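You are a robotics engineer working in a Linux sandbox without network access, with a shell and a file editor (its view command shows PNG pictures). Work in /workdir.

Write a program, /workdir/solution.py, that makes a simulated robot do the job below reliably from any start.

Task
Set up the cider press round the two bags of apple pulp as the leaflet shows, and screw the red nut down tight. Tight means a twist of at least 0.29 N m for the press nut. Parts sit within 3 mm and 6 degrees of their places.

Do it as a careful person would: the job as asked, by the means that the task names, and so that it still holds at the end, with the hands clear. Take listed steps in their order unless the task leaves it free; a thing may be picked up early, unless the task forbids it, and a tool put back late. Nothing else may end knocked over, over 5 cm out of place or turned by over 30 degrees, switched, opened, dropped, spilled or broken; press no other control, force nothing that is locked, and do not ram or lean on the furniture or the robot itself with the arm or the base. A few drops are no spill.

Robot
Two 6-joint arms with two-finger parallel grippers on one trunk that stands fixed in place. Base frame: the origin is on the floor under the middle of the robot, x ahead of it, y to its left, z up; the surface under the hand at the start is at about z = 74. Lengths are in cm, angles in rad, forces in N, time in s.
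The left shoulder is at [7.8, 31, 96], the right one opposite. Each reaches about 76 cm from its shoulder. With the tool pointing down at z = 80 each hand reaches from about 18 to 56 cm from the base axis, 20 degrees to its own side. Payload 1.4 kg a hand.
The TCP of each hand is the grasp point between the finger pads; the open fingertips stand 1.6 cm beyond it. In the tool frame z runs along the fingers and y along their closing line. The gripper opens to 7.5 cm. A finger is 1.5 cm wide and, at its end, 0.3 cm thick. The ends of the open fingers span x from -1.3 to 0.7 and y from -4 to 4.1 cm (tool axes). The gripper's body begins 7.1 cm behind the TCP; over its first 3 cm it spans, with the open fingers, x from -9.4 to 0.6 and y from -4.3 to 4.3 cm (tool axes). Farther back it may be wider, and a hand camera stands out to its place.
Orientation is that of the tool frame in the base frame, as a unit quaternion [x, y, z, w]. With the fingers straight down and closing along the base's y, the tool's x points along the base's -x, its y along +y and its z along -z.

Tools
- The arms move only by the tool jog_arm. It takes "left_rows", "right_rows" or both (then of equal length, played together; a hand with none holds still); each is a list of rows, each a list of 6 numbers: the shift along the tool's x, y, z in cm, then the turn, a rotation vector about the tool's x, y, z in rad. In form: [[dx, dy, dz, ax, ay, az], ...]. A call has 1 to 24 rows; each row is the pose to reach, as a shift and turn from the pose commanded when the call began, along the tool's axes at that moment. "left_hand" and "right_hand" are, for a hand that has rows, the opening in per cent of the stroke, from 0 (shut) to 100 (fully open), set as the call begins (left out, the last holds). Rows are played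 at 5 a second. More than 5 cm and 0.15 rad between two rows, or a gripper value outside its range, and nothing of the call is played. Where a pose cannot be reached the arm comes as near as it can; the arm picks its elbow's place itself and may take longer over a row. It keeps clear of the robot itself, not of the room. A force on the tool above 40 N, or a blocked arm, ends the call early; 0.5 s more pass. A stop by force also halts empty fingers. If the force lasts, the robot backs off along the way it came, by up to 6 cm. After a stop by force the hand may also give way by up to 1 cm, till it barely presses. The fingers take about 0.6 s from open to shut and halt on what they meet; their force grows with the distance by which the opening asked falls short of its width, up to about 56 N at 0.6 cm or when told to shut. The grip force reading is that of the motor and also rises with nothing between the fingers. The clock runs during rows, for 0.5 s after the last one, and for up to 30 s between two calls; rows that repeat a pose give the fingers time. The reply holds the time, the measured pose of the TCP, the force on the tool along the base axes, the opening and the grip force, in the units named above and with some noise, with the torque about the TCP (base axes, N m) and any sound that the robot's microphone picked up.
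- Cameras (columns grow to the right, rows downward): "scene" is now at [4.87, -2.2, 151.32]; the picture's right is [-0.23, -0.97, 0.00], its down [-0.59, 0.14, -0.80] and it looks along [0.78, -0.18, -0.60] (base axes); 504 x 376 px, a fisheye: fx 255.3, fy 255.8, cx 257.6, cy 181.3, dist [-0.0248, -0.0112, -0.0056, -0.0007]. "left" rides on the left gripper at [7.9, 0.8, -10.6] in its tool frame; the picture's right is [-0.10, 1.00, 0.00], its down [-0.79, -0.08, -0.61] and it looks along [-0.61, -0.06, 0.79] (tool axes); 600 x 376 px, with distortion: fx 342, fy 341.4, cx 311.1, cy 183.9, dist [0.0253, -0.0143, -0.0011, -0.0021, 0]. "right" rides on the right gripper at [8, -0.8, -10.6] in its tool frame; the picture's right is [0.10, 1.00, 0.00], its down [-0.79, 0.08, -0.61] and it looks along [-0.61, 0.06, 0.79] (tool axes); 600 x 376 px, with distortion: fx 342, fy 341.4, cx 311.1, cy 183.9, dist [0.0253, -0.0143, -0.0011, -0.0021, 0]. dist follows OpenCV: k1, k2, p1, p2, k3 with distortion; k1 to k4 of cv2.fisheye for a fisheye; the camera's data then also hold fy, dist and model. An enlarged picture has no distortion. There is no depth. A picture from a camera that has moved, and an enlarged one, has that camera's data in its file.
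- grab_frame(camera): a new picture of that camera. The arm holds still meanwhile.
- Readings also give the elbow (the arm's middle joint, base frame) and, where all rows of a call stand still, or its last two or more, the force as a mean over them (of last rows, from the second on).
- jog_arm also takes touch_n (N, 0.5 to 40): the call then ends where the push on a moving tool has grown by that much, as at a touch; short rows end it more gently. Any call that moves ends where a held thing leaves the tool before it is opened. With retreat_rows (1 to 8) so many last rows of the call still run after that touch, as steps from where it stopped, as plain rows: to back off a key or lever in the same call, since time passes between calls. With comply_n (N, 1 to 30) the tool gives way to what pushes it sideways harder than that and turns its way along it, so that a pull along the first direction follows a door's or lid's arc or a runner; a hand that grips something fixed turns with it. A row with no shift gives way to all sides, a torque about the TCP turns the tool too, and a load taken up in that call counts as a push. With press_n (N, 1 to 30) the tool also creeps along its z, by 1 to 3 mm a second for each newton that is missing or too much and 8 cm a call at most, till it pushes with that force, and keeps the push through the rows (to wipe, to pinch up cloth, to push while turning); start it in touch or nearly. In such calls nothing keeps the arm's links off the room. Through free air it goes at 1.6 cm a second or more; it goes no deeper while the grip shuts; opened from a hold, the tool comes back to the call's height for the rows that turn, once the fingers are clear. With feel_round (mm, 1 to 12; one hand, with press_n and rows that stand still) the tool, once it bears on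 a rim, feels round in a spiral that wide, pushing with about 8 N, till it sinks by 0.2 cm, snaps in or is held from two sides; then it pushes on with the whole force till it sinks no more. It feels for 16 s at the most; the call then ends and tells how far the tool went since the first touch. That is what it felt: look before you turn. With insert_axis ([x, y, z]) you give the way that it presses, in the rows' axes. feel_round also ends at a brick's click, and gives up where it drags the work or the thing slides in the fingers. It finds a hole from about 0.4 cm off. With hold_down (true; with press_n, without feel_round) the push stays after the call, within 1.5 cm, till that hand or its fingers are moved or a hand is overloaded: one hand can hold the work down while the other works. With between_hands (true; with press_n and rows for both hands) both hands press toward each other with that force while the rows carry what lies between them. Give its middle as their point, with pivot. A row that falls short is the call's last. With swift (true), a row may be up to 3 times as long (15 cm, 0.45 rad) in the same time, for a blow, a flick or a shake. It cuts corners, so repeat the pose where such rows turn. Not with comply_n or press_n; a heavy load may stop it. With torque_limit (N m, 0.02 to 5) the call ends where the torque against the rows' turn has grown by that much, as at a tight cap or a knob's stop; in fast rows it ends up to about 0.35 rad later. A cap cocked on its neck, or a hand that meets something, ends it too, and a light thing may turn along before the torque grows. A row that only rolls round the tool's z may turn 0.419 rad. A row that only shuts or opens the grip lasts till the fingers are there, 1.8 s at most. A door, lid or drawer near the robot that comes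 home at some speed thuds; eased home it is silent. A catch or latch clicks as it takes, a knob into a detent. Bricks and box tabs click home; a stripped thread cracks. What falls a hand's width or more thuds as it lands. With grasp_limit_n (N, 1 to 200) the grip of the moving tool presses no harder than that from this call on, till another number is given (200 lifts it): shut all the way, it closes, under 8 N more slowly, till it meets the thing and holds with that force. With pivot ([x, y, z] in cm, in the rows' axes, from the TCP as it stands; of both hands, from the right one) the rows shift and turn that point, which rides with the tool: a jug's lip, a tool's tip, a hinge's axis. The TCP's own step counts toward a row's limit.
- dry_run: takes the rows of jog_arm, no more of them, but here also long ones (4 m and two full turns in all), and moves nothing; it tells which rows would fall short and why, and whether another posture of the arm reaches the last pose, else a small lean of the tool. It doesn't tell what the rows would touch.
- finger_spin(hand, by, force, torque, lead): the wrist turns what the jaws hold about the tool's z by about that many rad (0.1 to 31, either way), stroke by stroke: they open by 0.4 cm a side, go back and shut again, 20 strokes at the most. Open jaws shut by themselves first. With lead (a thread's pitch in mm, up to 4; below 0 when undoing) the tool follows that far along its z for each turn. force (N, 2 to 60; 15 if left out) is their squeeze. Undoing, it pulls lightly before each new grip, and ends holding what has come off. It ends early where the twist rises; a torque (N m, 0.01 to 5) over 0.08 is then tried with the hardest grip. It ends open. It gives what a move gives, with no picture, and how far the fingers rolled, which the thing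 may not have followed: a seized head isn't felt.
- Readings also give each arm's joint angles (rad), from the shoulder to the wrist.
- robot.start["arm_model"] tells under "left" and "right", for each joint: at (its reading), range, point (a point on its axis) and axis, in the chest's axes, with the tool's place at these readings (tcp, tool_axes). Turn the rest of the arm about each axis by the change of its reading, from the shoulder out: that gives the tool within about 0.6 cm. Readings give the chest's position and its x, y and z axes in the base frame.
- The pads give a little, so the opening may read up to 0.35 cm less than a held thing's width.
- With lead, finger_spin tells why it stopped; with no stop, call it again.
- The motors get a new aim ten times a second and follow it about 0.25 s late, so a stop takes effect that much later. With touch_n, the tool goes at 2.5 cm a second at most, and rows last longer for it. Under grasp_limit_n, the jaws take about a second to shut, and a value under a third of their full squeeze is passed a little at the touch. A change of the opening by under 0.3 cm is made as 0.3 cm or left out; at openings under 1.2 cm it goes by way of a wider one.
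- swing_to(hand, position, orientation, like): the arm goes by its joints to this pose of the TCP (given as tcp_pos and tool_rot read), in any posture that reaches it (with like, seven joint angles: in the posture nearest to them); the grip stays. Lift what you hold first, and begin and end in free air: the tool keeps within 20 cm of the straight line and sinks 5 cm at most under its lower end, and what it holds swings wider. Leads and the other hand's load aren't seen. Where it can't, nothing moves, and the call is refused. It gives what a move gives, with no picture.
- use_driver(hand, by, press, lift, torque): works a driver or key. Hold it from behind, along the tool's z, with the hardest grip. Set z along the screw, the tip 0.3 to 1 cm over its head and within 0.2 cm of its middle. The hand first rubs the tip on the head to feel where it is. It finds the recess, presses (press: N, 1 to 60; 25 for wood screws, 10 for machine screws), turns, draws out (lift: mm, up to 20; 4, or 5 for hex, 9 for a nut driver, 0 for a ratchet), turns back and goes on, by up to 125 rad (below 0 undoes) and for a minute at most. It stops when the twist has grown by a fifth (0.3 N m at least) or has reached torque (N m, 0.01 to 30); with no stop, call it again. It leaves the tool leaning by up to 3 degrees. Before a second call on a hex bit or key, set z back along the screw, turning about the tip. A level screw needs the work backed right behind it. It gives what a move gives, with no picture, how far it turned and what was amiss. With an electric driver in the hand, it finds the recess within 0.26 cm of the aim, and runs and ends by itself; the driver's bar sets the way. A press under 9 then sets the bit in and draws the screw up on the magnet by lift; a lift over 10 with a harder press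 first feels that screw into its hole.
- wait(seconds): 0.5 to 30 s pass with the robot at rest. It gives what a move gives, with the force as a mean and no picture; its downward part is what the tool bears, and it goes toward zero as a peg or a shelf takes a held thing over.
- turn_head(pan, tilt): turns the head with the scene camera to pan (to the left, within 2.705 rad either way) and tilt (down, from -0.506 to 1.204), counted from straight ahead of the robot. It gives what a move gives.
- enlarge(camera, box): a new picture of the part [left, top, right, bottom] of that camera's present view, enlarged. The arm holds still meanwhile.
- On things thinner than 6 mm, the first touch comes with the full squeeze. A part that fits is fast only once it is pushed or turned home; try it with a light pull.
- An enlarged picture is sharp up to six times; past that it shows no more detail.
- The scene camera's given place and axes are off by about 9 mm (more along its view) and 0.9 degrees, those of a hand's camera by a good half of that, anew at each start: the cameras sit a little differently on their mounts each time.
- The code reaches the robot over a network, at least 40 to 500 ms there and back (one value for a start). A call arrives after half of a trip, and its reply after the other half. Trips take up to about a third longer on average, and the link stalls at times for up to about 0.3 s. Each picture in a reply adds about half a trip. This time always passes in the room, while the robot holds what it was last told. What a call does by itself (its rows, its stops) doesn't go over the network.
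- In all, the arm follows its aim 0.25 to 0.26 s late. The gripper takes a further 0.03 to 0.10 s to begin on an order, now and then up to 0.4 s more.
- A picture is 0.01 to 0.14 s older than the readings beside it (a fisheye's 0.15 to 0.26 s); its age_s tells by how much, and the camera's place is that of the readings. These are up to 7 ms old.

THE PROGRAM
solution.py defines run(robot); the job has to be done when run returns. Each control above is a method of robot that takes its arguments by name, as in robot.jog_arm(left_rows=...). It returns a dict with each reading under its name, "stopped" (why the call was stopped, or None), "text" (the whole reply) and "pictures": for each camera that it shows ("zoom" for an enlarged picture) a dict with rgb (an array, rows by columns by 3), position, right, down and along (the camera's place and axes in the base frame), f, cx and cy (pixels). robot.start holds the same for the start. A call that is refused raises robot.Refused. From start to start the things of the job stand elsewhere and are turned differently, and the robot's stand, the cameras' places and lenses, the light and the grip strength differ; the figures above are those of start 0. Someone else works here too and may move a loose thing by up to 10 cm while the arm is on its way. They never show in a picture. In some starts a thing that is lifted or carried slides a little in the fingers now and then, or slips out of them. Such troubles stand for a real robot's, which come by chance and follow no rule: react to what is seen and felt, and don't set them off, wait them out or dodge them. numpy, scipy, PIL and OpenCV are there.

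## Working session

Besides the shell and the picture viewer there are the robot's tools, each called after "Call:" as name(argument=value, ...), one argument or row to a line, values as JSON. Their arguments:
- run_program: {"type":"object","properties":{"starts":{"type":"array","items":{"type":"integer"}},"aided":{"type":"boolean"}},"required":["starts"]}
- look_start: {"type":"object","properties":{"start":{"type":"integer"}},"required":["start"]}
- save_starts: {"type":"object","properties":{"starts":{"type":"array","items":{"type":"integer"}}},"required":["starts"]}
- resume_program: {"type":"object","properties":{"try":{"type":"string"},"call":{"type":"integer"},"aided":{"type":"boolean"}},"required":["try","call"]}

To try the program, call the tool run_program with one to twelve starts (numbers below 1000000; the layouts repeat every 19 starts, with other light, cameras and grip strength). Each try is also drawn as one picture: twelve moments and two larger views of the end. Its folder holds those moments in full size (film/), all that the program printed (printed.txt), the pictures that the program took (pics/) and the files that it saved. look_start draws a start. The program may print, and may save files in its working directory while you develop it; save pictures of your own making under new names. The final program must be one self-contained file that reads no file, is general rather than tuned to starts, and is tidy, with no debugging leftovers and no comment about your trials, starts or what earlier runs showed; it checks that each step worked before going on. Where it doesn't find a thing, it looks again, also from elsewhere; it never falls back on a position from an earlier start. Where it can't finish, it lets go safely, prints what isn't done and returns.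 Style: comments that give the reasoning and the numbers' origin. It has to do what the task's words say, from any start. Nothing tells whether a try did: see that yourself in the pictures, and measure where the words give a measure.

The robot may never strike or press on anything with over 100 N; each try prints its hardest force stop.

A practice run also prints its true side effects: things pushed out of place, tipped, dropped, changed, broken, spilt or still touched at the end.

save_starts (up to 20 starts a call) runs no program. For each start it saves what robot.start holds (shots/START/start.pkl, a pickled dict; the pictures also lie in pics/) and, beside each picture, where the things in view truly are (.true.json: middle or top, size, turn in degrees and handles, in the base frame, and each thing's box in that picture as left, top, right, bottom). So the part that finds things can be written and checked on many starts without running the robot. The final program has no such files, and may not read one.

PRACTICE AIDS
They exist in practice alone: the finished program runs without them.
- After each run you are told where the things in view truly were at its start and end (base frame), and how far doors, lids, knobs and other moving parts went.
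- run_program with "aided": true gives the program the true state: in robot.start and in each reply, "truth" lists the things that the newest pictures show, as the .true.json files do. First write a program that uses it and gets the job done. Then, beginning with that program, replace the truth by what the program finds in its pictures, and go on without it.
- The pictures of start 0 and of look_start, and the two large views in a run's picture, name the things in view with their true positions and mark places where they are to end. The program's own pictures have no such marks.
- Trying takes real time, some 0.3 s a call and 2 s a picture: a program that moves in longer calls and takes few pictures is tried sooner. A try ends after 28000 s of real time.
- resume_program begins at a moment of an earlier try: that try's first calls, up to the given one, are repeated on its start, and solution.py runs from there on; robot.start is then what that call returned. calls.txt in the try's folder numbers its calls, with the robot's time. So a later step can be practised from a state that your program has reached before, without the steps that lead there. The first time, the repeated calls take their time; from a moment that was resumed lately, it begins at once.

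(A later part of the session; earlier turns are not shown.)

View /tmp/m.png

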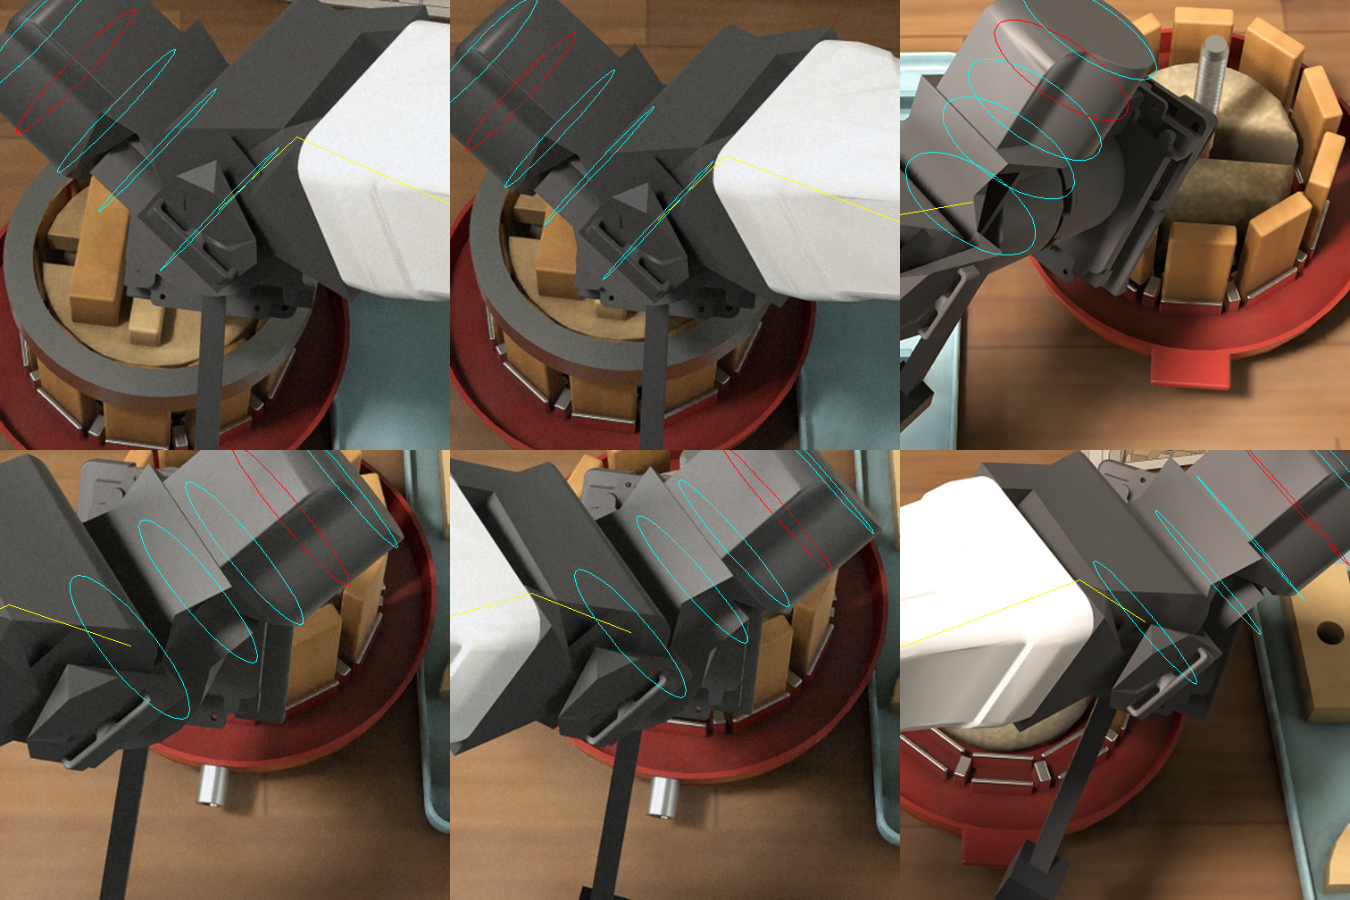

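```bash
cd /workdir; export OMP_NUM_THREADS=1 OPENBLAS_NUM_THREADS=1; grep -n "def arm_points" -A6 src/e_arm.py; grep -n "elbow, forearm" -A4 src/f_plan.py; grep -v "^     " runs/029_start91/log.txt | cut -c1-200 | tail -52
```

```text
76:def arm_points(side, q):
77-    """The elbow, the forearm's end and the wrist point."""
78-    slopes = np.cumsum(q[..., 1:4] + [0, -ELBOW_BEND, ELBOW_BEND], axis=-1)[..., None]
79-    points = 2 * EX + np.cumsum(LINKS[:, None] * (np.sin(slopes) * EX + np.cos(slopes) * EZ), axis=-2)
80-    return apply(pose(rot(-side * q[..., :1] * EZ), shoulder(side)), points)
81-
82-
27:    elbow, forearm, wrist = np.moveaxis(arm_points(arm.side, inverse(arm.side, T)), 1, 0)
28-    links = np.stack([wrist] + [forearm + k * (elbow - forearm) for k in (0, 0.15, 0.3, 0.5)], 1)
29-    points = np.concatenate([apply(T, balls[:, :3]), links], 1).reshape(-1, 3)
30-    radii = np.tile(np.r_[balls[:, 3], np.full(5, 4.5)], len(T))
31-    # Only the fingertips may come close to the table, as trays have rims and holders.
Trouble: the half board isn't in the fingers as it was
== recover 1036
  L119 c1047 survey 20 things 2s pan [41.13 -7.64] 85.8 weak []
plan half board right 3.9 0.8 0 [ 20.14 -45.33  95.38] -> [ 28.64 -20.48  74.75] False
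  L120 c1052 t2252 r 0.10 0.79 hand [ 0.14  0.06 -0.07  0.05 -0.26  0.14] half board [-0.01 -0.04  0.01 -0.14  0.05  0.15] [0.03 0.04 0.05]
  L121 c1052 t2252 r 0.24 0.78 hand [ 0.01  0.    0.    0.02 -0.09  0.02] half board [-0.02 -0.02 -0.   -0.17 -0.06 -0.24] [0.06 0.07 0.05]
Trouble: the half board isn't in the fingers as it was
== recover 1052
  L122 c1063 survey 20 things 3s pan [41.13 -7.64] 85.8 weak []
plan half board right 4.6 2.7 0 [ 18.12 -43.11  96.41] -> [44.64 25.52 75.15] False
  L123 c1073 t2302 r 0.34 0.34 hand [ 0.07  0.1   0.02  0.04 -0.05  0.06] half board [ 0.    0.01  0.02  0.27  0.02 -0.01] [0.04 0.06 0.02]
  L124 c1073 t2302 r 0.77 0.77 hand [ 0.07  0.1   0.02 -0.   -0.03  0.07] half board [ 0.08 -0.06 -0.   -0.01  0.01 -0.17] [0.06 0.09 0.01]
  L125 c1077 t2310 r 0.44 0.44 hand [-0.01 -0.08 -0.05 -0.01 -0.   -0.01] half board [-0.02 -0.01  0.08  0.03  0.16  0.05] [0.05 0.07 0.01]
  L126 c1077 t2310 r 0.49 0.49 hand [-0.03 -0.07 -0.03  0.   -0.08  0.01] half board [0.19 0.09 0.   0.04 0.01 0.97] [0.02 0.04 0.01]
Trouble: the half board isn't in the fingers as it was
== recover 1077
  L127 c1089 survey 20 things 3s pan [41.13 -7.64] 85.8 weak []
Trouble: no hand can bring a half board to its place
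Giving up: no hand can bring a half board to its place
Crash Traceback (most recent call last):
  File "solution.py", line 2627, in run
    try: _run(robot)
  File "solution.py", line 2526, in run
    job.leave(arm)
    ~~~~~~~~~^^^^^
  File "solution.py", line 2509, in leave
    set_down(bench, arm)
    ~~~~~~~~^^^^^^^^^^^^
  File "solution.py", line 2282, in set_down
    lower(arm, raised(arm.hand.T, -height), -0.7, -np.inf)
    ~~~~~^^^^^^^^^^^^^^^^^^^^^^^^^^^^^^^^^^^^^^^^^^^^^^^^^
  File "solution.py", line 2590, in g
    r=f(*a,**k); show(r,*a); return r
TypeError: <lambda>() missing 1 required positional argument: 'w'

  L128 c1143 survey 20 things 3s pan [41.13 -7.64] 85.8 weak []
true (0, 1, 'bag') [ 0.08 -0.19 -0.08] 0 0.0
true (0, 0, 'bag') [ 0.28 -0.17  0.02] 0 -2.0
true (1, 4, 'stave') [-0.02 -0.09  0.  ] 0 0.0
true (1, 3, 'stave') [-0.   -0.11  0.  ] 0 -1.0
true (1, 2, 'stave') [0.03 0.01 0.  ] 0 0.0
true (1, 1, 'stave') [ 0.04 -0.07  0.  ] 0 0.0
true (1, 0, 'stave') [-0.   0.1  0. ] 0 0.0
true (2, 0, 'stave') [ 0.01 -0.1   0.  ] 0 0.0
true (2, 1, 'stave') [-0.04 -0.02  0.  ] 0 0.0
true (2, 2, 'stave') [0.03 0.01 0.  ] 0 -1.0
true (2, 3, 'stave') [ 0.12 -0.04  0.  ] 0 -0.9999999999999716
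true (2, 4, 'stave') [0.13 0.04 0.  ] 0 0.0
true (3, 0, 'hoop') [ 0.11 -0.09 -0.05] 0 42.0
true (4, 1, 'half board') [-0.04 -0.03  0.01] 0 0.0
Off: ba0.20 ba0.33 ho0.14 ha0.06
End calls 1143 real 4019 cpu 876
```

```bash
cd /workdir && ls && ls runs | tail -30 && wc -l src/*.py && cat exp/dbg.py
```

```text
build.py
data
dev.py
exp
mont.py
pics
runs
shots
solution.py
src
start0
tab.py
025_start40
025_start42
025_start44
025_start46
025_start47
025_start49
025_start54
025_start55
026_start18
027_start18
028_start57
028_start58
028_start6
028_start60
028_start62
028_start64
028_start67
028_start68
028_start70
028_start71
028_start72
028_start75
029_start6
029_start76
029_start79
029_start86
029_start87
029_start89
029_start91
029_start94
   304 src/a_geom.py
   304 src/b_view.py
   247 src/c_parts.py
   387 src/d_survey.py
   304 src/e_arm.py
   290 src/f_plan.py
   250 src/g_bench.py
   307 src/h_work.py
   138 src/i_job.py
  2531 total
import pickle, time, io, base64, zlib, traceback
np.set_printoptions(precision=2,suppress=True,linewidth=190)
_count=[0]; _calls=[0]; _log=open('log.txt','w'); _print=print
def print(*a,**k):
    _print(*a,**k,file=_log,flush=True)
    if a and isinstance(a[0],str) and a[0][:1].isupper(): _print(*a,**k)
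_said=set(); _true={}; _job=[None]; _tl=open('truth.txt','w')
def _truth(things):
    import json; _tl.write(json.dumps([_calls[0],things])+'\n'); _tl.flush()
    pan=[t for t in things if t['name']=='press pan']
    if not pan or not _job[0]: return
    P=inv(flat(*pan[0]['centre'][:2],74,rad(pan[0]['yaw'])))
    for i,step in enumerate(_job[0].steps):
        for j,p in enumerate(step):
            for t in things:
                if p.thing and p.kind.name.split()[-1] in t['name'] or (p.thing and p.kind is CROSS and 'pan' not in t['name'] and t['size'][0]>10):
                    d=(inv(p.T)@P@np.r_[t['centre'],1])[:3]-[0,0,0.9*(p.kind is BOARD)]
                    if np.linalg.norm(d[:2])<1.5 and abs(d[2])<1.2: _true[i,j,p.kind.name]=(d,t['tilt'],(t['yaw']-pan[0]['yaw']-np.degrees(yaw_of(p.T))+90)%180-90)
class _Robot:
    def __init__(s,r): s.r=r; s.start=r.start; s.Refused=r.Refused
    def __getattr__(s,n):
        f=getattr(s.r,n)
        def g(**k):
            _calls[0]+=1; r=f(**k)
            odd=[l for l in r['text'].splitlines() if not l.startswith(('left_','right_','chest','clock','head')) and 'joints allow' not in l]
            key=''.join(c for c in ' '.join(odd) if c.isalpha())
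            if r.get('stopped') or 'out of reach' in r['text'] or key not in _said: print('  !! call',_calls[0],n,str(odd)[:300]); _said.add(key)
            if r.get('truth'): _truth(r['truth'])
            return r
        return g
def _draw(view,outlines,s=1.5):
    im=cv2.resize(view.rgb,None,fx=s,fy=s,interpolation=cv2.INTER_CUBIC)
    for o in outlines:
        if not len(o.index): continue
        for uv,n,f in zip(o.uv,o.normals,o.found()):
            p=(uv+0.5)*s-0.5; t=np.array([n[1],-n[0]])*1.2
            cv2.line(im,tuple(np.int32((p-t)*16)),tuple(np.int32((p+t)*16)),(0,255,0) if f else (0,0,255),1,cv2.LINE_AA,4)
    return im
def _note(self,arm,views,focus,share,rest,means,cov):
    _count[0]+=1; bodies=[self.pan]+self.things+arm.parts
    cv2.imwrite('L%03d.jpg'%_count[0],np.hstack([_draw(view,[Outline(view,b,bodies+arm.bulk()*(view.camera is self.eye)) for b in bodies],564/view.size[1]) for view in views])[...,::-1],[1,85])
    k=[1,1,1,57.3,57.3,57.3]
    print('  L%d c%d t%.0f'%(_count[0],_calls[0],arm.reply['clock']),arm.name[0],'%.2f %.2f'%(share,rest),'hand',to_row(inv(means[arm.hand])@arm.hand.T)*k,*((focus.kind.name,to_row(inv(means[focus])@focus.T)*k,np.sqrt(np.diag(cov[focus]))[:3]) if focus else ()))
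Bench.note=_note
_survey=Bench.survey
def _s(self):
    t=time.process_time()
    try: _survey(self)
    finally:
        _count[0]+=1; b=[self.pan]+self.things
        if self.view: cv2.imwrite('L%03d.jpg'%_count[0],_draw(self.view,[Outline(self.view,x,b) for x in b],1)[...,::-1],[1,85])
        print('  L%d c%d survey %d things %.0fs'%(_count[0],_calls[0],len(self.things),time.process_time()-t),'pan',self.pan.T[:2,3],'%.1f'%np.degrees(yaw_of(self.pan.T)),'weak',[(x.kind.name,x.world[:3,3].round(),round(x.quality,2)) for x in self.things if x.quality<SURE])
Bench.survey=_s
def _wrap(name,show):
    f=globals()[name]
    def g(*a,**k):
        r=f(*a,**k); show(r,*a); return r
    globals()[name]=g
_wrap('lower',lambda r,arm,target,end,entry,w:print('   lower -> %.2f (end %.2f entry %.2f)'%(r,end,entry),arm.miss(target,foot_of(arm))*[1,1,1,57,57,57],arm.force))
_wrap('grasp',lambda r,bench,thing,g:print('   gripped %.2f of %.2f'%(g.arm.width,g.widths[0]),'lean %.0f'%(180-np.degrees(tilt_of(g.arm.hand.T))),to_row(r@g.T[0])*[1,1,1,57,57,57]))
_wrap('put',lambda r,bench,arm,place:print('   rests',min((to_row(inv(place.world)@place.thing.world@t)*[1,1,1,57,57,57] for t in place.turns),key=lambda v:np.abs(v[3:]).sum())))
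def _names():
    d={id(v):k for k,v in globals().items() if isinstance(v,(type,Kind,Shape,Node))}
    d.update({id(v.shape):k+'.shape' for k,v in globals().items() if isinstance(v,Kind)})
    d.update({id(v):'FINGER_SHAPES[%d]'%k for k,v in FINGER_SHAPES.items()}); return d
def _dump(job):
    names=_names()
    class P(pickle.Pickler):
        def persistent_id(s,o): return 'robot' if isinstance(o,_Robot) else 'None' if isinstance(o,View) else names.get(id(o))
    f=io.BytesIO(); R=[a.reply for a in job.bench.arms]
    for a in job.bench.arms: a.reply={k:v for k,v in a.reply.items() if k!='pictures'}
    P(f).dump(job); open('state%04d.bin'%_calls[0],'wb').write(zlib.compress(f.getvalue()))
def _load(data,robot):
    class U(pickle.Unpickler):
        def persistent_load(s,n): return robot if n=='robot' else eval(n,globals())
    job=U(io.BytesIO(zlib.decompress(data))).load(); job.bench.changed=True; return job
_recover=Job.recover
def _r(self):
    if not any(a.held for a in self.bench.arms) or 1: _dump(self); print('== recover',_calls[0])
    return _recover(self)
Job.recover=_r
_persist=Job.persist
def _p(self,action,*a):
    _job[0]=self
    if not(a and a[0].thing):
        _dump(self); print('== state',_calls[0],action.__name__,a and a[0].kind.name,'real %.0f cpu %.0f'%(time.time()-_t0,time.process_time()))
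    return _persist(self,action,*a)
Job.persist=_p; _t0=time.time(); _run=run; _STATE=None; _Job=Job
def run(robot):
    global Job
    robot=_Robot(robot)
    if _STATE:
        job=_load(base64.b64decode(_STATE),robot); _calls[0]=_CALL; _Job.__new__=lambda c,*a:job if a else object.__new__(c); _Job.__init__=lambda s,r:None
    try: _run(robot)
    except Exception: print('Crash',traceback.format_exc())
    if _true:
        try:
            robot.grab_frame(camera='scene'); b=_job[0].bench; b.survey()
        except Exception as e: print('Late',e)
        for k,v in _true.items(): print('true',k,*v)
        print('Off:',' '.join('%s%.2f'%(k[2][:2],np.linalg.norm(v[0][:2]))+('/%d,%d'%(v[1],v[2]) if (v[1]>3 or abs(v[2])>3 and k[2] not in 'hoop washer nut') else '') for k,v in _true.items() if k[2]!='stave' or np.linalg.norm(v[0])>0.2))
    print('End calls',_calls[0],'real %.0f cpu %.0f'%(time.time()-_t0,time.process_time()))
```

```bash
cd /workdir && cat src/e_arm.py src/f_plan.py
```

```text
# --------------------------------------------------------------------------
# The arms. Link lengths and joint ranges are those of robot.start["arm_model"];
# the gripper's form is fitted to pictures of it.
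# --------------------------------------------------------------------------

LINKS = np.array([26.4, 25.22, 7.4])        # upper arm, forearm, wrist
ELBOW_BEND = 0.2403                         # the elbow's reading with the arm straight
WRIST_POINT = np.array([-4.4, 0, -16.62])   # where the last two axes meet, in the tool's frame
DOWN = np.diag([-1.0, 1.0, -1.0])
# The elbow stays bent: in a straighter arm the force reckoned from the motors runs wild.
RANGES = np.array([[-2.58, 3.02], [-1.536, 2.059], [0.58, 3.054], [-1.536, 1.536], [0.035, 3.107], [-2.059, 2.059]])
STROKE = 7.5

# A finger's sections from the tip back: z, the far and the near x, the inner face's y at both, the outer y
FINGER = np.array([[1.59, -0.44, 0.61, 0.0, 0.0, 0.267], [0.4, -1.54, 0.61, 0.0, 0.0, 0.479],
                   [-1.1, -2.91, 0.61, 0.084, 0.03, 0.745], [-2.6, -4.25, 0.61, 0.174, 0.047, 1.35],
                   [-4.1, -6.45, 0.61, 0.44, 0.13, 2.01], [-5.3, -9.3, 0.78, 0.2, 0.22, 2.29]])


def finger_shape(side):
    s = Shape(0.15)
    z, far, near, inner_far, inner_near, outer = FINGER.T
    rings = np.transpose([[far, side * inner_far, z], [near, side * inner_near, z],
                          [near, side * outer, z], [far, side * outer, z]], (2, 0, 1))
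    for a, b in zip(rings, rings[1:]):
        s.hull([a, b])
        back, flank = unit(np.cross(EY, b[0] - a[0])), unit(np.cross(EX, b[2] - a[2]))
        s.line(a[0], b[0], -side * EY, back * np.sign(back[2]))
        s.line(a[1], b[1], -side * EY, EX, crease=False)
        s.line(a[2], b[2], flank * np.sign(side * flank[1]), EX, crease=False)
    s.line(*rings[0, :2], -side * EY, EZ)
    s.line(*rings[0, 1:3], EX, EZ)
    return s.hull(list(itertools.product((-9.4, 0.7), (0.2 * side, 2.4 * side), (-5.3, -7.1)))).finish(13)


def finger_balls():
    """Balls (x, y, z, radius) that fill a finger."""
    balls = []
    for z in np.r_[1.45:-2.7:-0.55, -3.2:-6.5:-1.0]:
        _, far, near, inner, _, outer = (np.interp(-z, -FINGER[:, 0], column) for column in FINGER.T)
        r = (outer - inner) / 2
        xs = np.linspace(far + 0.6 * r, near - 0.8 * r, int((near - far) / max(0.55, 1.3 * r)) + 2)
        balls += [(x, inner + r, z, r + 0.05 * (1.45 - z)) for x in xs]     # more margin away from the tip
    return np.array(balls)


FINGER_SHAPES = {side: finger_shape(side) for side in (1, -1)}
PALM_SHAPE = Shape().box((-9.4, -4.3, -8.7), (0.7, 4.3, -6.2), edges=None).finish(14)
FINGER_BALLS = finger_balls()
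CAMERA_MIDDLE = np.array([8.9, 0.9, -12.0])     # on the left hand; the right one is its mirror image
# Palm, motor and camera stalk, each with about 0.5 cm of margin, and the camera
BODY_BALLS = np.array([(x, y, -7.5, 1.9) for x in np.linspace(-8.4, -0.4, 6) for y in np.linspace(-3.2, 3.2, 5)]
                      + [(-4.4, 0, z, 3.5) for z in (-10.5, -13)] + [(-8.4, y, -9.7, 1.9) for y in (-2.5, 0, 2.5)]
                      + [(x, 0.06 * (x + 4.4), -12.2, 1.35) for x in np.arange(-0.5, 7, 1.0)] + [(*CAMERA_MIDDLE, 2.2)])


def wrist_shape(side):
    """What else of a hand may hide things from the scene camera: the motor, the camera's stalk and the camera."""
    s = Shape().cylinder(3.1, -19.5, -8.4, frame=shift(WRIST_POINT[0]), rims=())
    s.box((0, -0.7, -13), (12.5, 0.7, -11.5), frame=shift(WRIST_POINT[0]) @ turned(about_z=3.3 * side), edges=None)
    return s.box((-1.25,) * 3, (1.25,) * 3, frame=shift(*CAMERA_MIDDLE * [1, side, 1]) @ turned(0, -37.5, 0),
                 edges=None).finish(24)


def gripper_balls(side, width):
    finger = FINGER_BALLS + [0, width / 2, 0, 0]
    return np.vstack([finger, finger * [1, -1, 1, 1], BODY_BALLS * [1, side, 1, 1]])


def shoulder(side):
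    return np.array([6.0, 30.0 * side, 96.0])


def arm_points(side, q):
    """The elbow, the forearm's end and the wrist point."""
    slopes = np.cumsum(q[..., 1:4] + [0, -ELBOW_BEND, ELBOW_BEND], axis=-1)[..., None]
    points = 2 * EX + np.cumsum(LINKS[:, None] * (np.sin(slopes) * EX + np.cos(slopes) * EZ), axis=-2)
    return apply(pose(rot(-side * q[..., :1] * EZ), shoulder(side)), points)


def forward(side, q):
    """The tool's pose for joint angles (the six real ones of the seven that are read)."""
    R = rot(-side * q[..., :1] * EZ) @ rot((q[..., 1:4].sum(-1, keepdims=True) - np.pi) * EY) \
        @ rot(side * (q[..., 4:5] - np.pi / 2) * EX) @ DOWN @ rot(-side * q[..., 5:] * EZ)
    return pose(R, arm_points(side, q)[..., 2, :] - R @ WRIST_POINT)


def inverse(side, T):
    """Joint angles for a tool pose; out of reach, the elbow comes out straight, and so out of range."""
    wrist = T[..., :3, 3] + T[..., :3, :3] @ WRIST_POINT - shoulder(side)
    azimuth = np.arctan2(wrist[..., 1], wrist[..., 0])
    R = rot(-azimuth[..., None] * EZ) @ T[..., :3, :3]
    slope = np.arctan2(R[..., 0, 2], R[..., 2, 2]) % (2 * np.pi)
    ahead = np.sin(slope)[..., None] * R[..., 2, :] - np.cos(slope)[..., None] * R[..., 0, :]
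    r = np.hypot(wrist[..., 0], wrist[..., 1]) - 2 - LINKS[2] * np.sin(slope)
    z = wrist[..., 2] - LINKS[2] * np.cos(slope)
    upper, fore = LINKS[:2]
    bend = np.arccos(((r * r + z * z - upper ** 2 - fore ** 2) / (2 * upper * fore)).clip(-1, 1))
    lift = np.arctan2(r, z) - np.arctan2(fore * np.sin(bend), upper + fore * np.cos(bend))
    return np.stack([-side * azimuth, lift, bend + ELBOW_BEND, slope - lift - bend - ELBOW_BEND,
                     np.pi / 2 + side * np.arcsin(R[..., 1, 2].clip(-1, 1)),
                     -side * np.arctan2(ahead[..., 1], -ahead[..., 0])], -1)


def slack(side, q, width):
    """How far (rad) the nearest joint is from the end of its range, or the hand from the robot's keep-clear zone.

    The zone and the balls that stay out of it are fitted to the answers of dry_run, to about 0.4 cm.
    15 cm count as 1 rad.
    """
    # x, y, z, radius, and the share of the opening by which the ball moves along y
    half = np.array([(0, -0.1, 0.6, 3.4, 0.5), (-0.5, 1.0, -5.5, 4.4, 0.5), (-6.1, -0.2, -6.0, 5.5, 0.5), (-9.7, 3.9, -9.3, 3.2, 0)])
    balls = np.vstack([half, half * [1, -1, 1, 1, -1], (9.1, 0.9 * side, -12.2, 3.9, 0)])
    x, y, z = np.moveaxis(apply(forward(side, q), balls[:, :3] + np.multiply.outer(width, np.outer(balls[:, 4], EY))), -1, 0)
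    plate = np.linalg.norm(np.maximum([x - 14, np.abs(y) - 42, z - 85.1], 0), axis=0)
    column = np.linalg.norm([x - 6, np.abs(y) - 30, np.maximum(z - 97.3, 0)], axis=0) - 3.7
    free = (np.minimum(plate, column) - balls[:, 3]).min(-1)
    return np.minimum(np.minimum(q - RANGES[:, 0], RANGES[:, 1] - q).min(-1), (free - 0.4) / 15)


def tool_pose(p, yaw=0.0, pitch=0.0, roll=0.0):
    """The fingers down, then rolled sideways, pitched forward and turned left (degrees)."""
    return shift(*p) @ turned(0, 0, yaw) @ turned(0, -pitch, 0) @ turned(roll, 0, 0) @ pose(DOWN)


class Trouble(Exception):
    """A step didn't go as it should."""


class Errors:
    """How the true tool differs from the one that is read; a Kalman filter learns it from pictures.

    The state: an offset for each joint, its sag for each cm of lever, the arm's pose
    in the scene camera's world, and a small rest that holds only near where it was seen.
    """

    SIGMAS = np.r_[0.02, 0.025, 0.03, 0.05, 0.05, 0.05, 0, 4e-4, 6e-4, 2e-3, 2e-3, 2e-3,
                   0.9, 0.9, 0.6, 0.006, 0.006, 0.016, 0.12, 0.12, 0.12, 0.004, 0.004, 0.004]
    MIDDLE = shift(40, 0, TABLE)

    def __init__(self, side):
        self.side, self.state, self.covariance = side, np.zeros(24), np.diag(self.SIGMAS ** 2)

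    def offsets(self, q, state):
        nudged = q[..., None, :] + 1e-3 * np.r_[np.zeros((1, 6)), np.eye(6)]
        heights = forward(self.side, nudged)[..., 2, :] @ [-3, 0, -9, 1]    # of the gripper's middle
        return state[..., :6] + state[..., 6:12] * (heights[..., 1:] - heights[..., :1]) / 1e-3

    def base(self, state):
        return self.MIDDLE @ from_row(state[..., 12:18]) @ inv(self.MIDDLE)

    def true_pose(self, q, state=None):
        state = self.state if state is None else state
        return self.base(state) @ forward(self.side, q + self.offsets(q, state)) @ from_row(state[..., 18:])

    def joints_for(self, T):
        """The readings at which the tool truly is at T."""
        q = inverse(self.side, inv(self.base(self.state)) @ T @ inv(from_row(self.state[18:])))
        return q - self.offsets(q, self.state)

    def fade(self, distance, angle):
        keep = np.r_[np.ones(18), np.full(6, np.exp(-distance / 20 - angle / 0.8))]
        self.state = self.state * keep
        self.covariance = self.covariance * np.outer(keep, keep) + np.diag((1 - keep ** 2) * self.SIGMAS ** 2)

    def prior(self, q):
        """The covariance of the tool's pose, and how that pose follows the state."""
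        J = to_row(inv(self.true_pose(q)) @ self.true_pose(q, self.state + 1e-5 * np.eye(24))).T / 1e-5
        return J @ self.covariance @ J.T + np.diag(np.r_[np.full(3, 0.03), np.full(3, 0.0015)] ** 2), J

    def learn(self, q, T, covariance):
        """Takes in a fit of the tool's pose that was made under this filter's prior."""
        before, J = self.prior(q)
        gain = self.covariance @ J.T @ np.linalg.inv(before)
        self.covariance = self.covariance - gain @ (before - covariance) @ gain.T
        expected, start = self.true_pose(q), self.state
        wanted = J @ gain @ to_row(inv(expected) @ T)
        self.state = start + gain @ to_row(inv(expected) @ T)
        # A large first step isn't quite linear; the rest of it is made up.
        self.state += gain @ (wanted - to_row(inv(expected) @ self.true_pose(q)))


class Arm:
    """One arm: where its hand truly is, and moves to true poses."""

    def __init__(self, robot, name):
        self.robot, self.name, self.side = robot, name, 1 if name == "left" else -1
        self.errors, self.hand, self.held = Errors(self.side), Node(np.eye(4)), None
        self.fingers = [Node(np.eye(4), self.hand, FINGER_SHAPES[side]) for side in (1, -1)]
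        self.parts = self.fingers + [Node(np.eye(4), self.hand, PALM_SHAPE)]
        self.read, self.calibrated = None, False
        self.take_in(robot.start)
        self.mount = inv(self.read) @ camera_pose(robot.start["pictures"][name])    # as it is said to be
        self.camera = Node(self.mount, self.hand)
        self.aim = self.read            # the pose last commanded, from which rows count
        self.adrift = True              # whether that pose is only guessed, as at the start and after a stop
        self.trim = np.zeros(6)         # what the command is ahead by, against friction and load
        self.intent = None              # the pose at which it is about to take or to leave a part
        self.shunned = []               # such poses at which something went wrong
        self.rest = self.errors.joints_for(tool_pose((22, 47 * self.side, 100), yaw=45 * self.side))

    def take_in(self, reply):
        def reading(key):
            return np.array(reply[f"{self.name}_{key}"], float)

        read = pose(Rotation.from_quat(reading("tool_rot")).as_matrix(), reading("tcp_pos"))
        if self.read is not None:
            self.errors.fade(*gap(self.read, read))
        self.read, self.q, self.reply = read, inverse(self.side, read), reply
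        self.width, self.force, self.moment = float(reading("gripper_width")), reading("force"), reading("moment")
        self.hand.T = self.errors.true_pose(self.q)
        for finger, side in zip(self.fingers, (1, -1)):
            finger.T = shift(y=side * self.width / 2)

    def bulk(self):
        """The wrist and the links as bodies, roughly."""
        joints = np.vstack([shoulder(self.side), apply(self.errors.base(self.errors.state), arm_points(self.side, self.q))])
        bodies = [Node(self.hand.T, shape=wrist_shape(self.side))]
        for a, b in zip(joints, joints[1:]):
            z, length = unit(b - a), np.linalg.norm(b - a)
            x = unit(np.cross(z, [0.1, 1, 0]))
            bodies.append(Node(pose(np.c_[x, np.cross(z, x), z], a),
                               shape=Shape().cylinder(3.0, -3, length + 3, rims=()).finish(length + 6)))
        return bodies

    def leeway(self, T, width):
        return slack(self.side, self.errors.joints_for(T), width)

    def command(self, q):
        T = forward(self.side, q)
        return pose(rot(self.trim[3:]) @ T[..., :3, :3], T[..., :3, 3] + self.trim[:3])

    def jog(self, poses, opening=None, **options):
        """Plays commanded poses as rows. A stop is Trouble, unless the options ask for stops."""
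        if opening is not None:
            options[f"{self.name}_hand"] = float(np.clip(100 * opening / STROKE, 0, 100))
        rows = to_row(inv(self.aim) @ np.array(poses))
        self.take_in(self.robot.jog_arm(**{f"{self.name}_rows": rows.tolist()}, **options))
        stopped = self.reply["stopped"]
        if "out of reach" in self.reply["text"]:
            self.aim, self.adrift = self.read, True
            raise Trouble(f"the {self.name} arm fell short")
        self.aim, self.adrift = (self.read, True) if stopped else (poses[-1], self.adrift)
        if stopped and not {"touch_n", "torque_limit", "press_n"} & set(options):
            raise Trouble(f"the {self.name} arm was stopped: {stopped}")

    def follow(self, path, speed=3.0, opening=None, **options):
        """Goes through joint angles at up to `speed` cm a row, easing in and out so that the arm doesn't swing."""
        corners = np.vstack([inverse(self.side, self.untrimmed_aim()), path])
        along = np.linspace(0, len(corners) - 1, 24 * len(corners))
        dense = np.column_stack([np.interp(along, np.arange(len(corners)), joint) for joint in corners.T])
        T = forward(self.side, dense)
        distance, angle = gap(T[:-1], T[1:])
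        effort = np.r_[0, np.cumsum(np.maximum(distance / speed, angle / min(0.11, 0.06 * speed)) + 1e-9)]
        marks = np.linspace(0, effort[-1], int(effort[-1] / 17) + 2)
        for first, last in zip(marks, marks[1:]):
            count = int(last - first + min(5, 1.5 + 1.5 * np.sqrt((last - first) * speed)))
            pace = np.minimum(np.minimum(np.arange(count) + 0.5, count - np.arange(count) - 0.5), 4)
            at = first + (last - first) * np.cumsum(pace) / pace.sum()
            rows = self.command(np.column_stack([np.interp(at, effort, joint) for joint in dense.T]))
            self.jog(rows, opening, **options)
            opening = None
            if self.reply["stopped"]:
                break

    def swing_home(self):
        """Of all moves, only this one names its pose outright; so it makes the commanded pose known again."""
        home = forward(self.side, self.rest)
        self.take_in(self.robot.swing_to(hand=self.name, position=home[:3, 3].tolist(),
< truncated lines 272-309 >
...-------------------------------------

FAR = 3.0       # clearances beyond this are all as good
GAPE = 1.5      # by how much the fingers open wider than what they are to take
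LET_GO = 0.7    # and than what they let go of, at the least
SKEW_GAPE = 0.03    # and wider for each degree that they stand askew
LEVEL = 0.15        # the fingers point down at least this much (the sine), or the hand would lie on the table
AWKWARD = 10    # the cost from which a plan leaves hardly any room for errors
RANDOM = np.random.default_rng(0)   # one stream for all plans, so that a second try goes another way
# The plate on which the arms stand juts out over the table.
BASE_PLATE = Node(np.eye(4), shape=Shape().box((-20, -40, 70), (15, 40, 85), edges=None).finish(120))


def clearance(arm, T, width, bodies, load=None, shy=()):
    """For each tool pose, the least gap between the bodies and the arm with its load.

    shy: bodies that are less well known or topple at a touch; narrow gaps to them count as half as wide.
    """
    balls = gripper_balls(arm.side, width)
    if load:
        points = apply(load.T, load.kind.points)
        balls = np.vstack([balls, np.c_[points, np.zeros(len(points))]])
    elbow, forearm, wrist = np.moveaxis(arm_points(arm.side, inverse(arm.side, T)), 1, 0)
    links = np.stack([wrist] + [forearm + k * (elbow - forearm) for k in (0, 0.15, 0.3, 0.5)], 1)
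    points = np.concatenate([apply(T, balls[:, :3]), links], 1).reshape(-1, 3)
    radii = np.tile(np.r_[balls[:, 3], np.full(5, 4.5)], len(T))
    # Only the fingertips may come close to the table, as trays have rims and holders.
    gaps = points[:, 2] - radii - TABLE - np.where(radii > 0.45, 1.6, 0)
    for body in bodies:
        corners = apply(body.world, body.shape.corners)
        for group, radius in ((radii <= 1, 1), (radii > 1, 4.5)):
            near = in_box(points, corners.min(0) - FAR - radius, corners.max(0) + FAR + radius)
            near = near[group[near]]
            found = body.shape.distance(apply(inv(body.world), points[near]), FAR + radius)
            found -= radii[near]
            gaps[near] = np.minimum(gaps[near], found - (body in shy) * (found / 2).clip(0, 0.8))
    # The camera on its stalk can also meet the arm's own forearm.
    camera = T[:, :3] @ np.r_[CAMERA_MIDDLE * [1, arm.side, 1], 1]
    own = np.linalg.norm(links[:, 1:] - camera[:, None], axis=-1).min(1) - 7.5
    return np.minimum(np.minimum(gaps.reshape(len(T), -1).min(1), 3 * own), FAR)


def backed_off(T, distance):
    """The tool drawn back, half along its fingers and half upward."""
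    return pose(T[..., :3, :3], T[..., :3, 3] + distance * unit(EZ - T[..., :3, 2]))


def raised(T, height):
    return shift(z=height) @ T


def stand_off(kind):
    """How far back the fingertips are well clear of a part that they are to take."""
    return 5.5 if kind in (BAG, STAVE) else 4.5


class Grips:
    """Ways in which one arm may hold a part: the tool's poses on it, the widths, and what each costs so far.

    skew: by how many degrees the fingers close askew on it.
    """

    def __init__(self, arm, T, widths, costs, skew=0):
        good = np.flatnonzero(np.isfinite(costs))
        good = good[np.argsort(costs[good])]
        self.arm, self.T, self.widths, self.costs, self.skew = arm, T[good], widths[good], costs[good], skew

    def plus(self, costs):
        return Grips(self.arm, self.T, self.widths, self.costs + costs, self.skew)

    def only(self, index):
        return Grips(self.arm, self.T[index], self.widths[index], self.costs[index], self.skew)

    def few(self, count=14):
        """The cheapest of each attitude."""
        attitudes = np.rint(self.T[:, :3, 1:3].reshape(-1, 6) * 8) + 0.0
        return self.only(np.sort(np.unique(attitudes, axis=0, return_index=True)[1])[:count])

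    @property
    def cost(self):
        return self.costs.min(initial=np.inf)


def all_grips(arm, kind, skew=0):
    """Fingers that close askew turn the part, or hold it by two edges; that serves where nothing else reaches."""
    if not skew:
        return Grips(arm, kind.grips, kind.widths, kind.costs)
    pads = kind.grips @ shift(*PAD)
    turns = rot(rad(skew) * np.r_[np.eye(3), -np.eye(3)])[:, None]
    T = pose(turns @ pads[:, :3, :3], pads[:, :3, 3]) @ shift(*-PAD)
    costs = np.where(dot(T[..., :3, 1], pads[:, :3, 1]) < 0.999, kind.costs, np.inf)
    return Grips(arm, T.reshape(-1, 4, 4), np.tile(kind.widths + SKEW_GAPE * skew, 6), costs.ravel(), skew)


def present_grip(arm):
    return Grips(arm, inv(arm.held.T)[None], np.array([arm.width]), np.zeros(1))


def strain(arm, ways, widths):
    """The cost of ways (lists of tool poses) for the joints: they like room, and a tool that hangs down."""
    room = arm.leeway(ways, np.reshape(widths, (-1, 1))).min(1)
    lean = np.degrees(np.arccos(-ways[:, 0, 2, 2].clip(-1, 1)))
    # A grip never comes out quite as planned, so the limits are eased once the part is in the hand.
    cost = 6 * np.maximum(0.3 - room, 0) + 200 * np.maximum(0.05 - room, 0) + (lean / 45) ** 2
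    for T in arm.shunned:
        distance, angle = gap(T, ways[:, 0])
        cost += 4 * np.exp(-(distance / 3) ** 2 - (angle / 0.4) ** 2)
    return np.where(room > (0.0 if arm.held else 0.02), cost, np.inf)


def rate(arm, ways, widths, bodies, graze=0.0, target=None):
    """The cost of each way with the gaps that it leaves; infinite where it can't be gone."""
    cost = strain(arm, ways, widths) if len(ways) else np.zeros(0)
    shy = [body for body in bodies if body.kind is STAVE and body.parent is None and body is not target]
    for width in np.unique(widths):
        chosen = np.flatnonzero(np.isfinite(cost) & (widths == width))
        if len(chosen):
            free = clearance(arm, ways[chosen].reshape(-1, 4, 4), width, bodies, shy=shy)
            free = free.reshape(len(chosen), -1).min(1)
            cost[chosen] += np.where(free + graze > (-0.3 if arm.held else -0.1),
                                     3 * np.maximum(0.8 - free, 0) + 30 * np.maximum(0.1 - graze - free, 0), np.inf)
    return cost


def pick_costs(grips, thing, bodies):
    """The cost of taking a thing where it lies, by each of the grips."""
    T = thing.world @ grips.T
    cost, down = np.full(len(T), np.inf), T[:, 2, 2] < -LEVEL
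    if down.any():
        ways = [backed_off(T[down], k * stand_off(thing.kind)) for k in (0, 0.25, 0.6, 1)] + [raised(T[down], 3)]
        openings = np.minimum(grips.widths[down] + GAPE, STROKE)
        cost[down] = rate(grips.arm, np.stack(ways, 1), openings, bodies, target=thing)
    return cost


def way_to(place, T):
    """The tool's poses on the way into a place and out again; T is its pose in the place's frame."""
    way_in = [place.world @ shift(*offset) @ T for offset in place.way_in]
    seated = place.world @ shift(z=place.drop) @ T
    halves = [(a + b) / 2 for a, b in zip(way_in, way_in[1:] + [seated])]
    return np.stack([seated] + way_in + halves + [backed_off(seated, k * stand_off(place.kind)) for k in (0.4, 1)], -3)


def put_costs(grips, place, bodies):
    """The cost of setting a part into a place, for each of the turns that will do and each grip."""
    T = place.turns[:, None] @ grips.T
    down = (place.world @ T)[..., 2, 2] < -LEVEL
    costs = np.full(down.shape, np.inf)
    if down.any():
        # A round part has the same few poses over and over; each is rated once.
        widths = np.broadcast_to(grips.widths, down.shape)[down]
        _, first, same = np.unique(np.c_[T[down].reshape(-1, 16), widths].round(3) + 0.0, axis=0,
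                                   return_index=True, return_inverse=True)
        costs[down] = rate(grips.arm, way_to(place, T[down][first]), widths[first] + LET_GO, bodies,
                           place.graze)[same.ravel()]
    return costs


def resting_place(bench, thing, holds, onward=None):
    """A bare spot to which one of the holds can bring a thing, and from which an onward grip can take it.

    Returns the cost, that hold and the place. Spots are first ranked by the joints' strain alone, which is quick.
    """
    kind, bodies = thing.kind, bench.obstacles(thing)
    spots = bench.ground().spots(thing)
    spots = spots[RANDOM.permutation(len(spots))[:900]]
    holds, onward = [grips.few() for grips in holds], [grips.few() for grips in onward or []]
    turns = kind.alike[::1 + len(kind.alike) // 7]

    def rough(options):
        best = np.full(len(spots), np.inf)
        for grips in options:
            T = (turns[:, None] @ grips.T).reshape(-1, 4, 4)
            for grip, width, cost in zip(T, *np.tile([grips.widths, grips.costs], len(turns))):
                if len(spots) and (spots[0] @ grip)[2, 2] < -LEVEL:
                    ways = np.stack([spots @ grip, raised(spots @ grip, 4)], 1)
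                    best = np.minimum(best, cost + strain(grips.arm, ways, width + GAPE))
        return best

    # A spot hard by other things would leave no room for the hand.
    points = apply(spots, kind.points[::4])
    room = np.min([body.shape.distance(apply(inv(body.world), points.reshape(-1, 3)), 6.0) for body in bodies],
                  axis=0).reshape(points.shape[:2]).min(1)
    estimates = rough(holds) + (rough(onward) if onward else 0) + np.where(room > 1, 0.4 * (6 - room), np.inf)
    best = np.inf, None, None
    for count, k in enumerate(np.argsort(estimates)[:120]):
        if not np.isfinite(estimates[k]) or (count > 15 and best[0] < estimates[k] + 3):
            break
        place = Place(kind, spots[k], ((0, 0, 2.6), (0, 0, 0.9)))
        hold = min((grips.plus(put_costs(grips, place, bodies).min(0)) for grips in holds), key=lambda g: g.cost)
        cost = hold.cost + 0.4 * (6 - room[k])
        if onward and cost < best[0]:
            cost += min(grips.plus(pick_costs(grips, Node(spots[k] @ turn, kind=kind), bodies)).cost
                        for grips in onward for turn in turns)
        if cost < best[0]:
            best = cost, hold, place
    return best


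def plan(bench, place, things):
    """How to get one of the things into a place, or nearer to that: the cost, the thing, its grips, and where it goes."""
    bodies = bench.obstacles()
    held = [arm for arm in bench.arms if arm.held]
    onward = [grips.plus(put_costs(grips, place, bench.obstacles(*things[:len(things) == 1])).min(0))
              for grips in (all_grips(arm, place.kind) for arm in bench.arms)]
    if held:
        grips = present_grip(held[0])
        direct = [(held[0].held, grips.plus(put_costs(grips, place, bodies).min(0)))]
    else:
        direct = [(thing, grips.plus(pick_costs(grips, thing, bodies)))
                  for thing in things for grips in onward]
    thing, grips = min(direct, key=lambda option: option[1].cost)
    best = grips.cost, thing, grips, place
    # If one hand can't do it in one go, or only barely, the part is set down on the way and taken anew.
    for skew in (0,) if held else (0, 15, 30, 45):
        if best[0] < (np.inf if skew else AWKWARD):
            break
        holds = {thing: [present_grip(held[0])] if held else
                 [grips.plus(pick_costs(grips, thing, bodies))
                  for grips in (all_grips(arm, place.kind, skew) for arm in bench.arms)] for thing in things}
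        for thing in sorted(holds, key=lambda thing: min(grips.cost for grips in holds[thing]))[:2]:
            if any(len(grips.T) for grips in holds[thing]):
                cost, grips, spot = resting_place(bench, thing, holds[thing], onward)
                if cost + 1 < best[0]:
                    best = cost + 1, thing, grips, spot
    return best


def way_up(arm, q, width, bodies):
    """Joint angles that lead straight up from these until the hand and its load are in the clear."""
    heights = np.arange(0, 12.1, 1.0)
    T = np.array([raised(arm.errors.true_pose(q), height) for height in heights])
    path, room = arm.errors.joints_for(T), clearance(arm, T, width, bodies, arm.held)
    barred = (room < min(room[0] - 0.1, 0.4)) | (slack(arm.side, path, width) < min(slack(arm.side, q, width) - 0.01, 0.05))
    merit = np.where(np.cumsum(barred) > 0, -np.inf, np.minimum(room, 2.2) - 0.07 * heights)
    return np.r_[[q], path[1:merit.argmax() + 1]]


def find_path(arm, start, goal, width, bodies):
    """Joint angles that lead from start to goal: a tree grows from each, over random poses, until they meet."""
    end_poses = arm.errors.true_pose(np.array([start, goal]))
    end_room = clearance(arm, end_poses, width, bodies, arm.held)
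    least_slack = min(slack(arm.side, np.array([start, goal]), width).min() - 0.01, 0.05)

    def free(q):
        # Fast moves stray by a centimetre, hence the margin; less will do near the slow ends.
        T = arm.errors.true_pose(q)
        distance, angle = gap(T[:, None], end_poses)
        needed = (end_room - 0.15 + 0.15 * (distance + 8 * angle)).min(1).clip(max=margin)
        return (clearance(arm, T, width, bodies, arm.held) > needed) & (slack(arm.side, q, width) > least_slack)

    def length(a, b):
        return np.linalg.norm((a - b) * [40, 40, 30, 18, 18, 10], axis=-1)     # each joint's usual lever

    def passable(a, b):
        count = int(length(a, b) / 1.3) + 2
        q = a + np.outer(np.arange(1, count) / count, b - a)
        return free(q[(count - 2) % 6 // 2::6]).all() and free(q).all()

    def shortened(route):
        if len(route) < 3:
            return route
        last = next(k for k in range(len(route) - 1, 0, -1) if k == 1 or passable(route[0], route[k]))
        return route[:1] + shortened(route[last:])

    for margin, count in ((1.8, 80), (1.2, 250), (0.6, 500)):
        if passable(start, goal):
            return np.array([goal])
        T = arm.errors.true_pose(start + np.outer(RANDOM.uniform(-0.3, 1.3, count).clip(0, 1), goal - start))
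        wander = RANDOM.normal(size=(count, 6)) * [6, 6, 3, 0.2, 0.2, 0.3] * np.linspace(0.1, 2 / margin, count)[:, None]
        T = pose(rot(wander[:, 3:]) @ T[:, :3, :3], T[:, :3, 3] + wander[:, :3] + np.outer(RANDOM.uniform(0, 13, count), EZ))
        upward = np.array([raised(end, height) for height in (3, 6, 9, 12) for end in end_poses])
        nodes = arm.errors.joints_for(np.r_[upward, T])
        nodes = nodes[slack(arm.side, nodes, width) > 0.05]
        trees = [[start]], [[goal]]     # each holds the routes from its root
        for node in nodes[free(nodes)] if len(nodes) else []:
            joined = []
            for tree in trees:
                nearest = sorted(tree, key=lambda route: length(route[-1], node))[:2]
                route = next((route for route in nearest if passable(route[-1], node)), None)
                if route:
                    tree.append(route + [node])
                    joined.append(route)
            if len(joined) == 2:
                return np.array(shortened(joined[0] + [node] + joined[1][::-1])[1:])
    raise Trouble(f"no free way for the {arm.name} arm")
```

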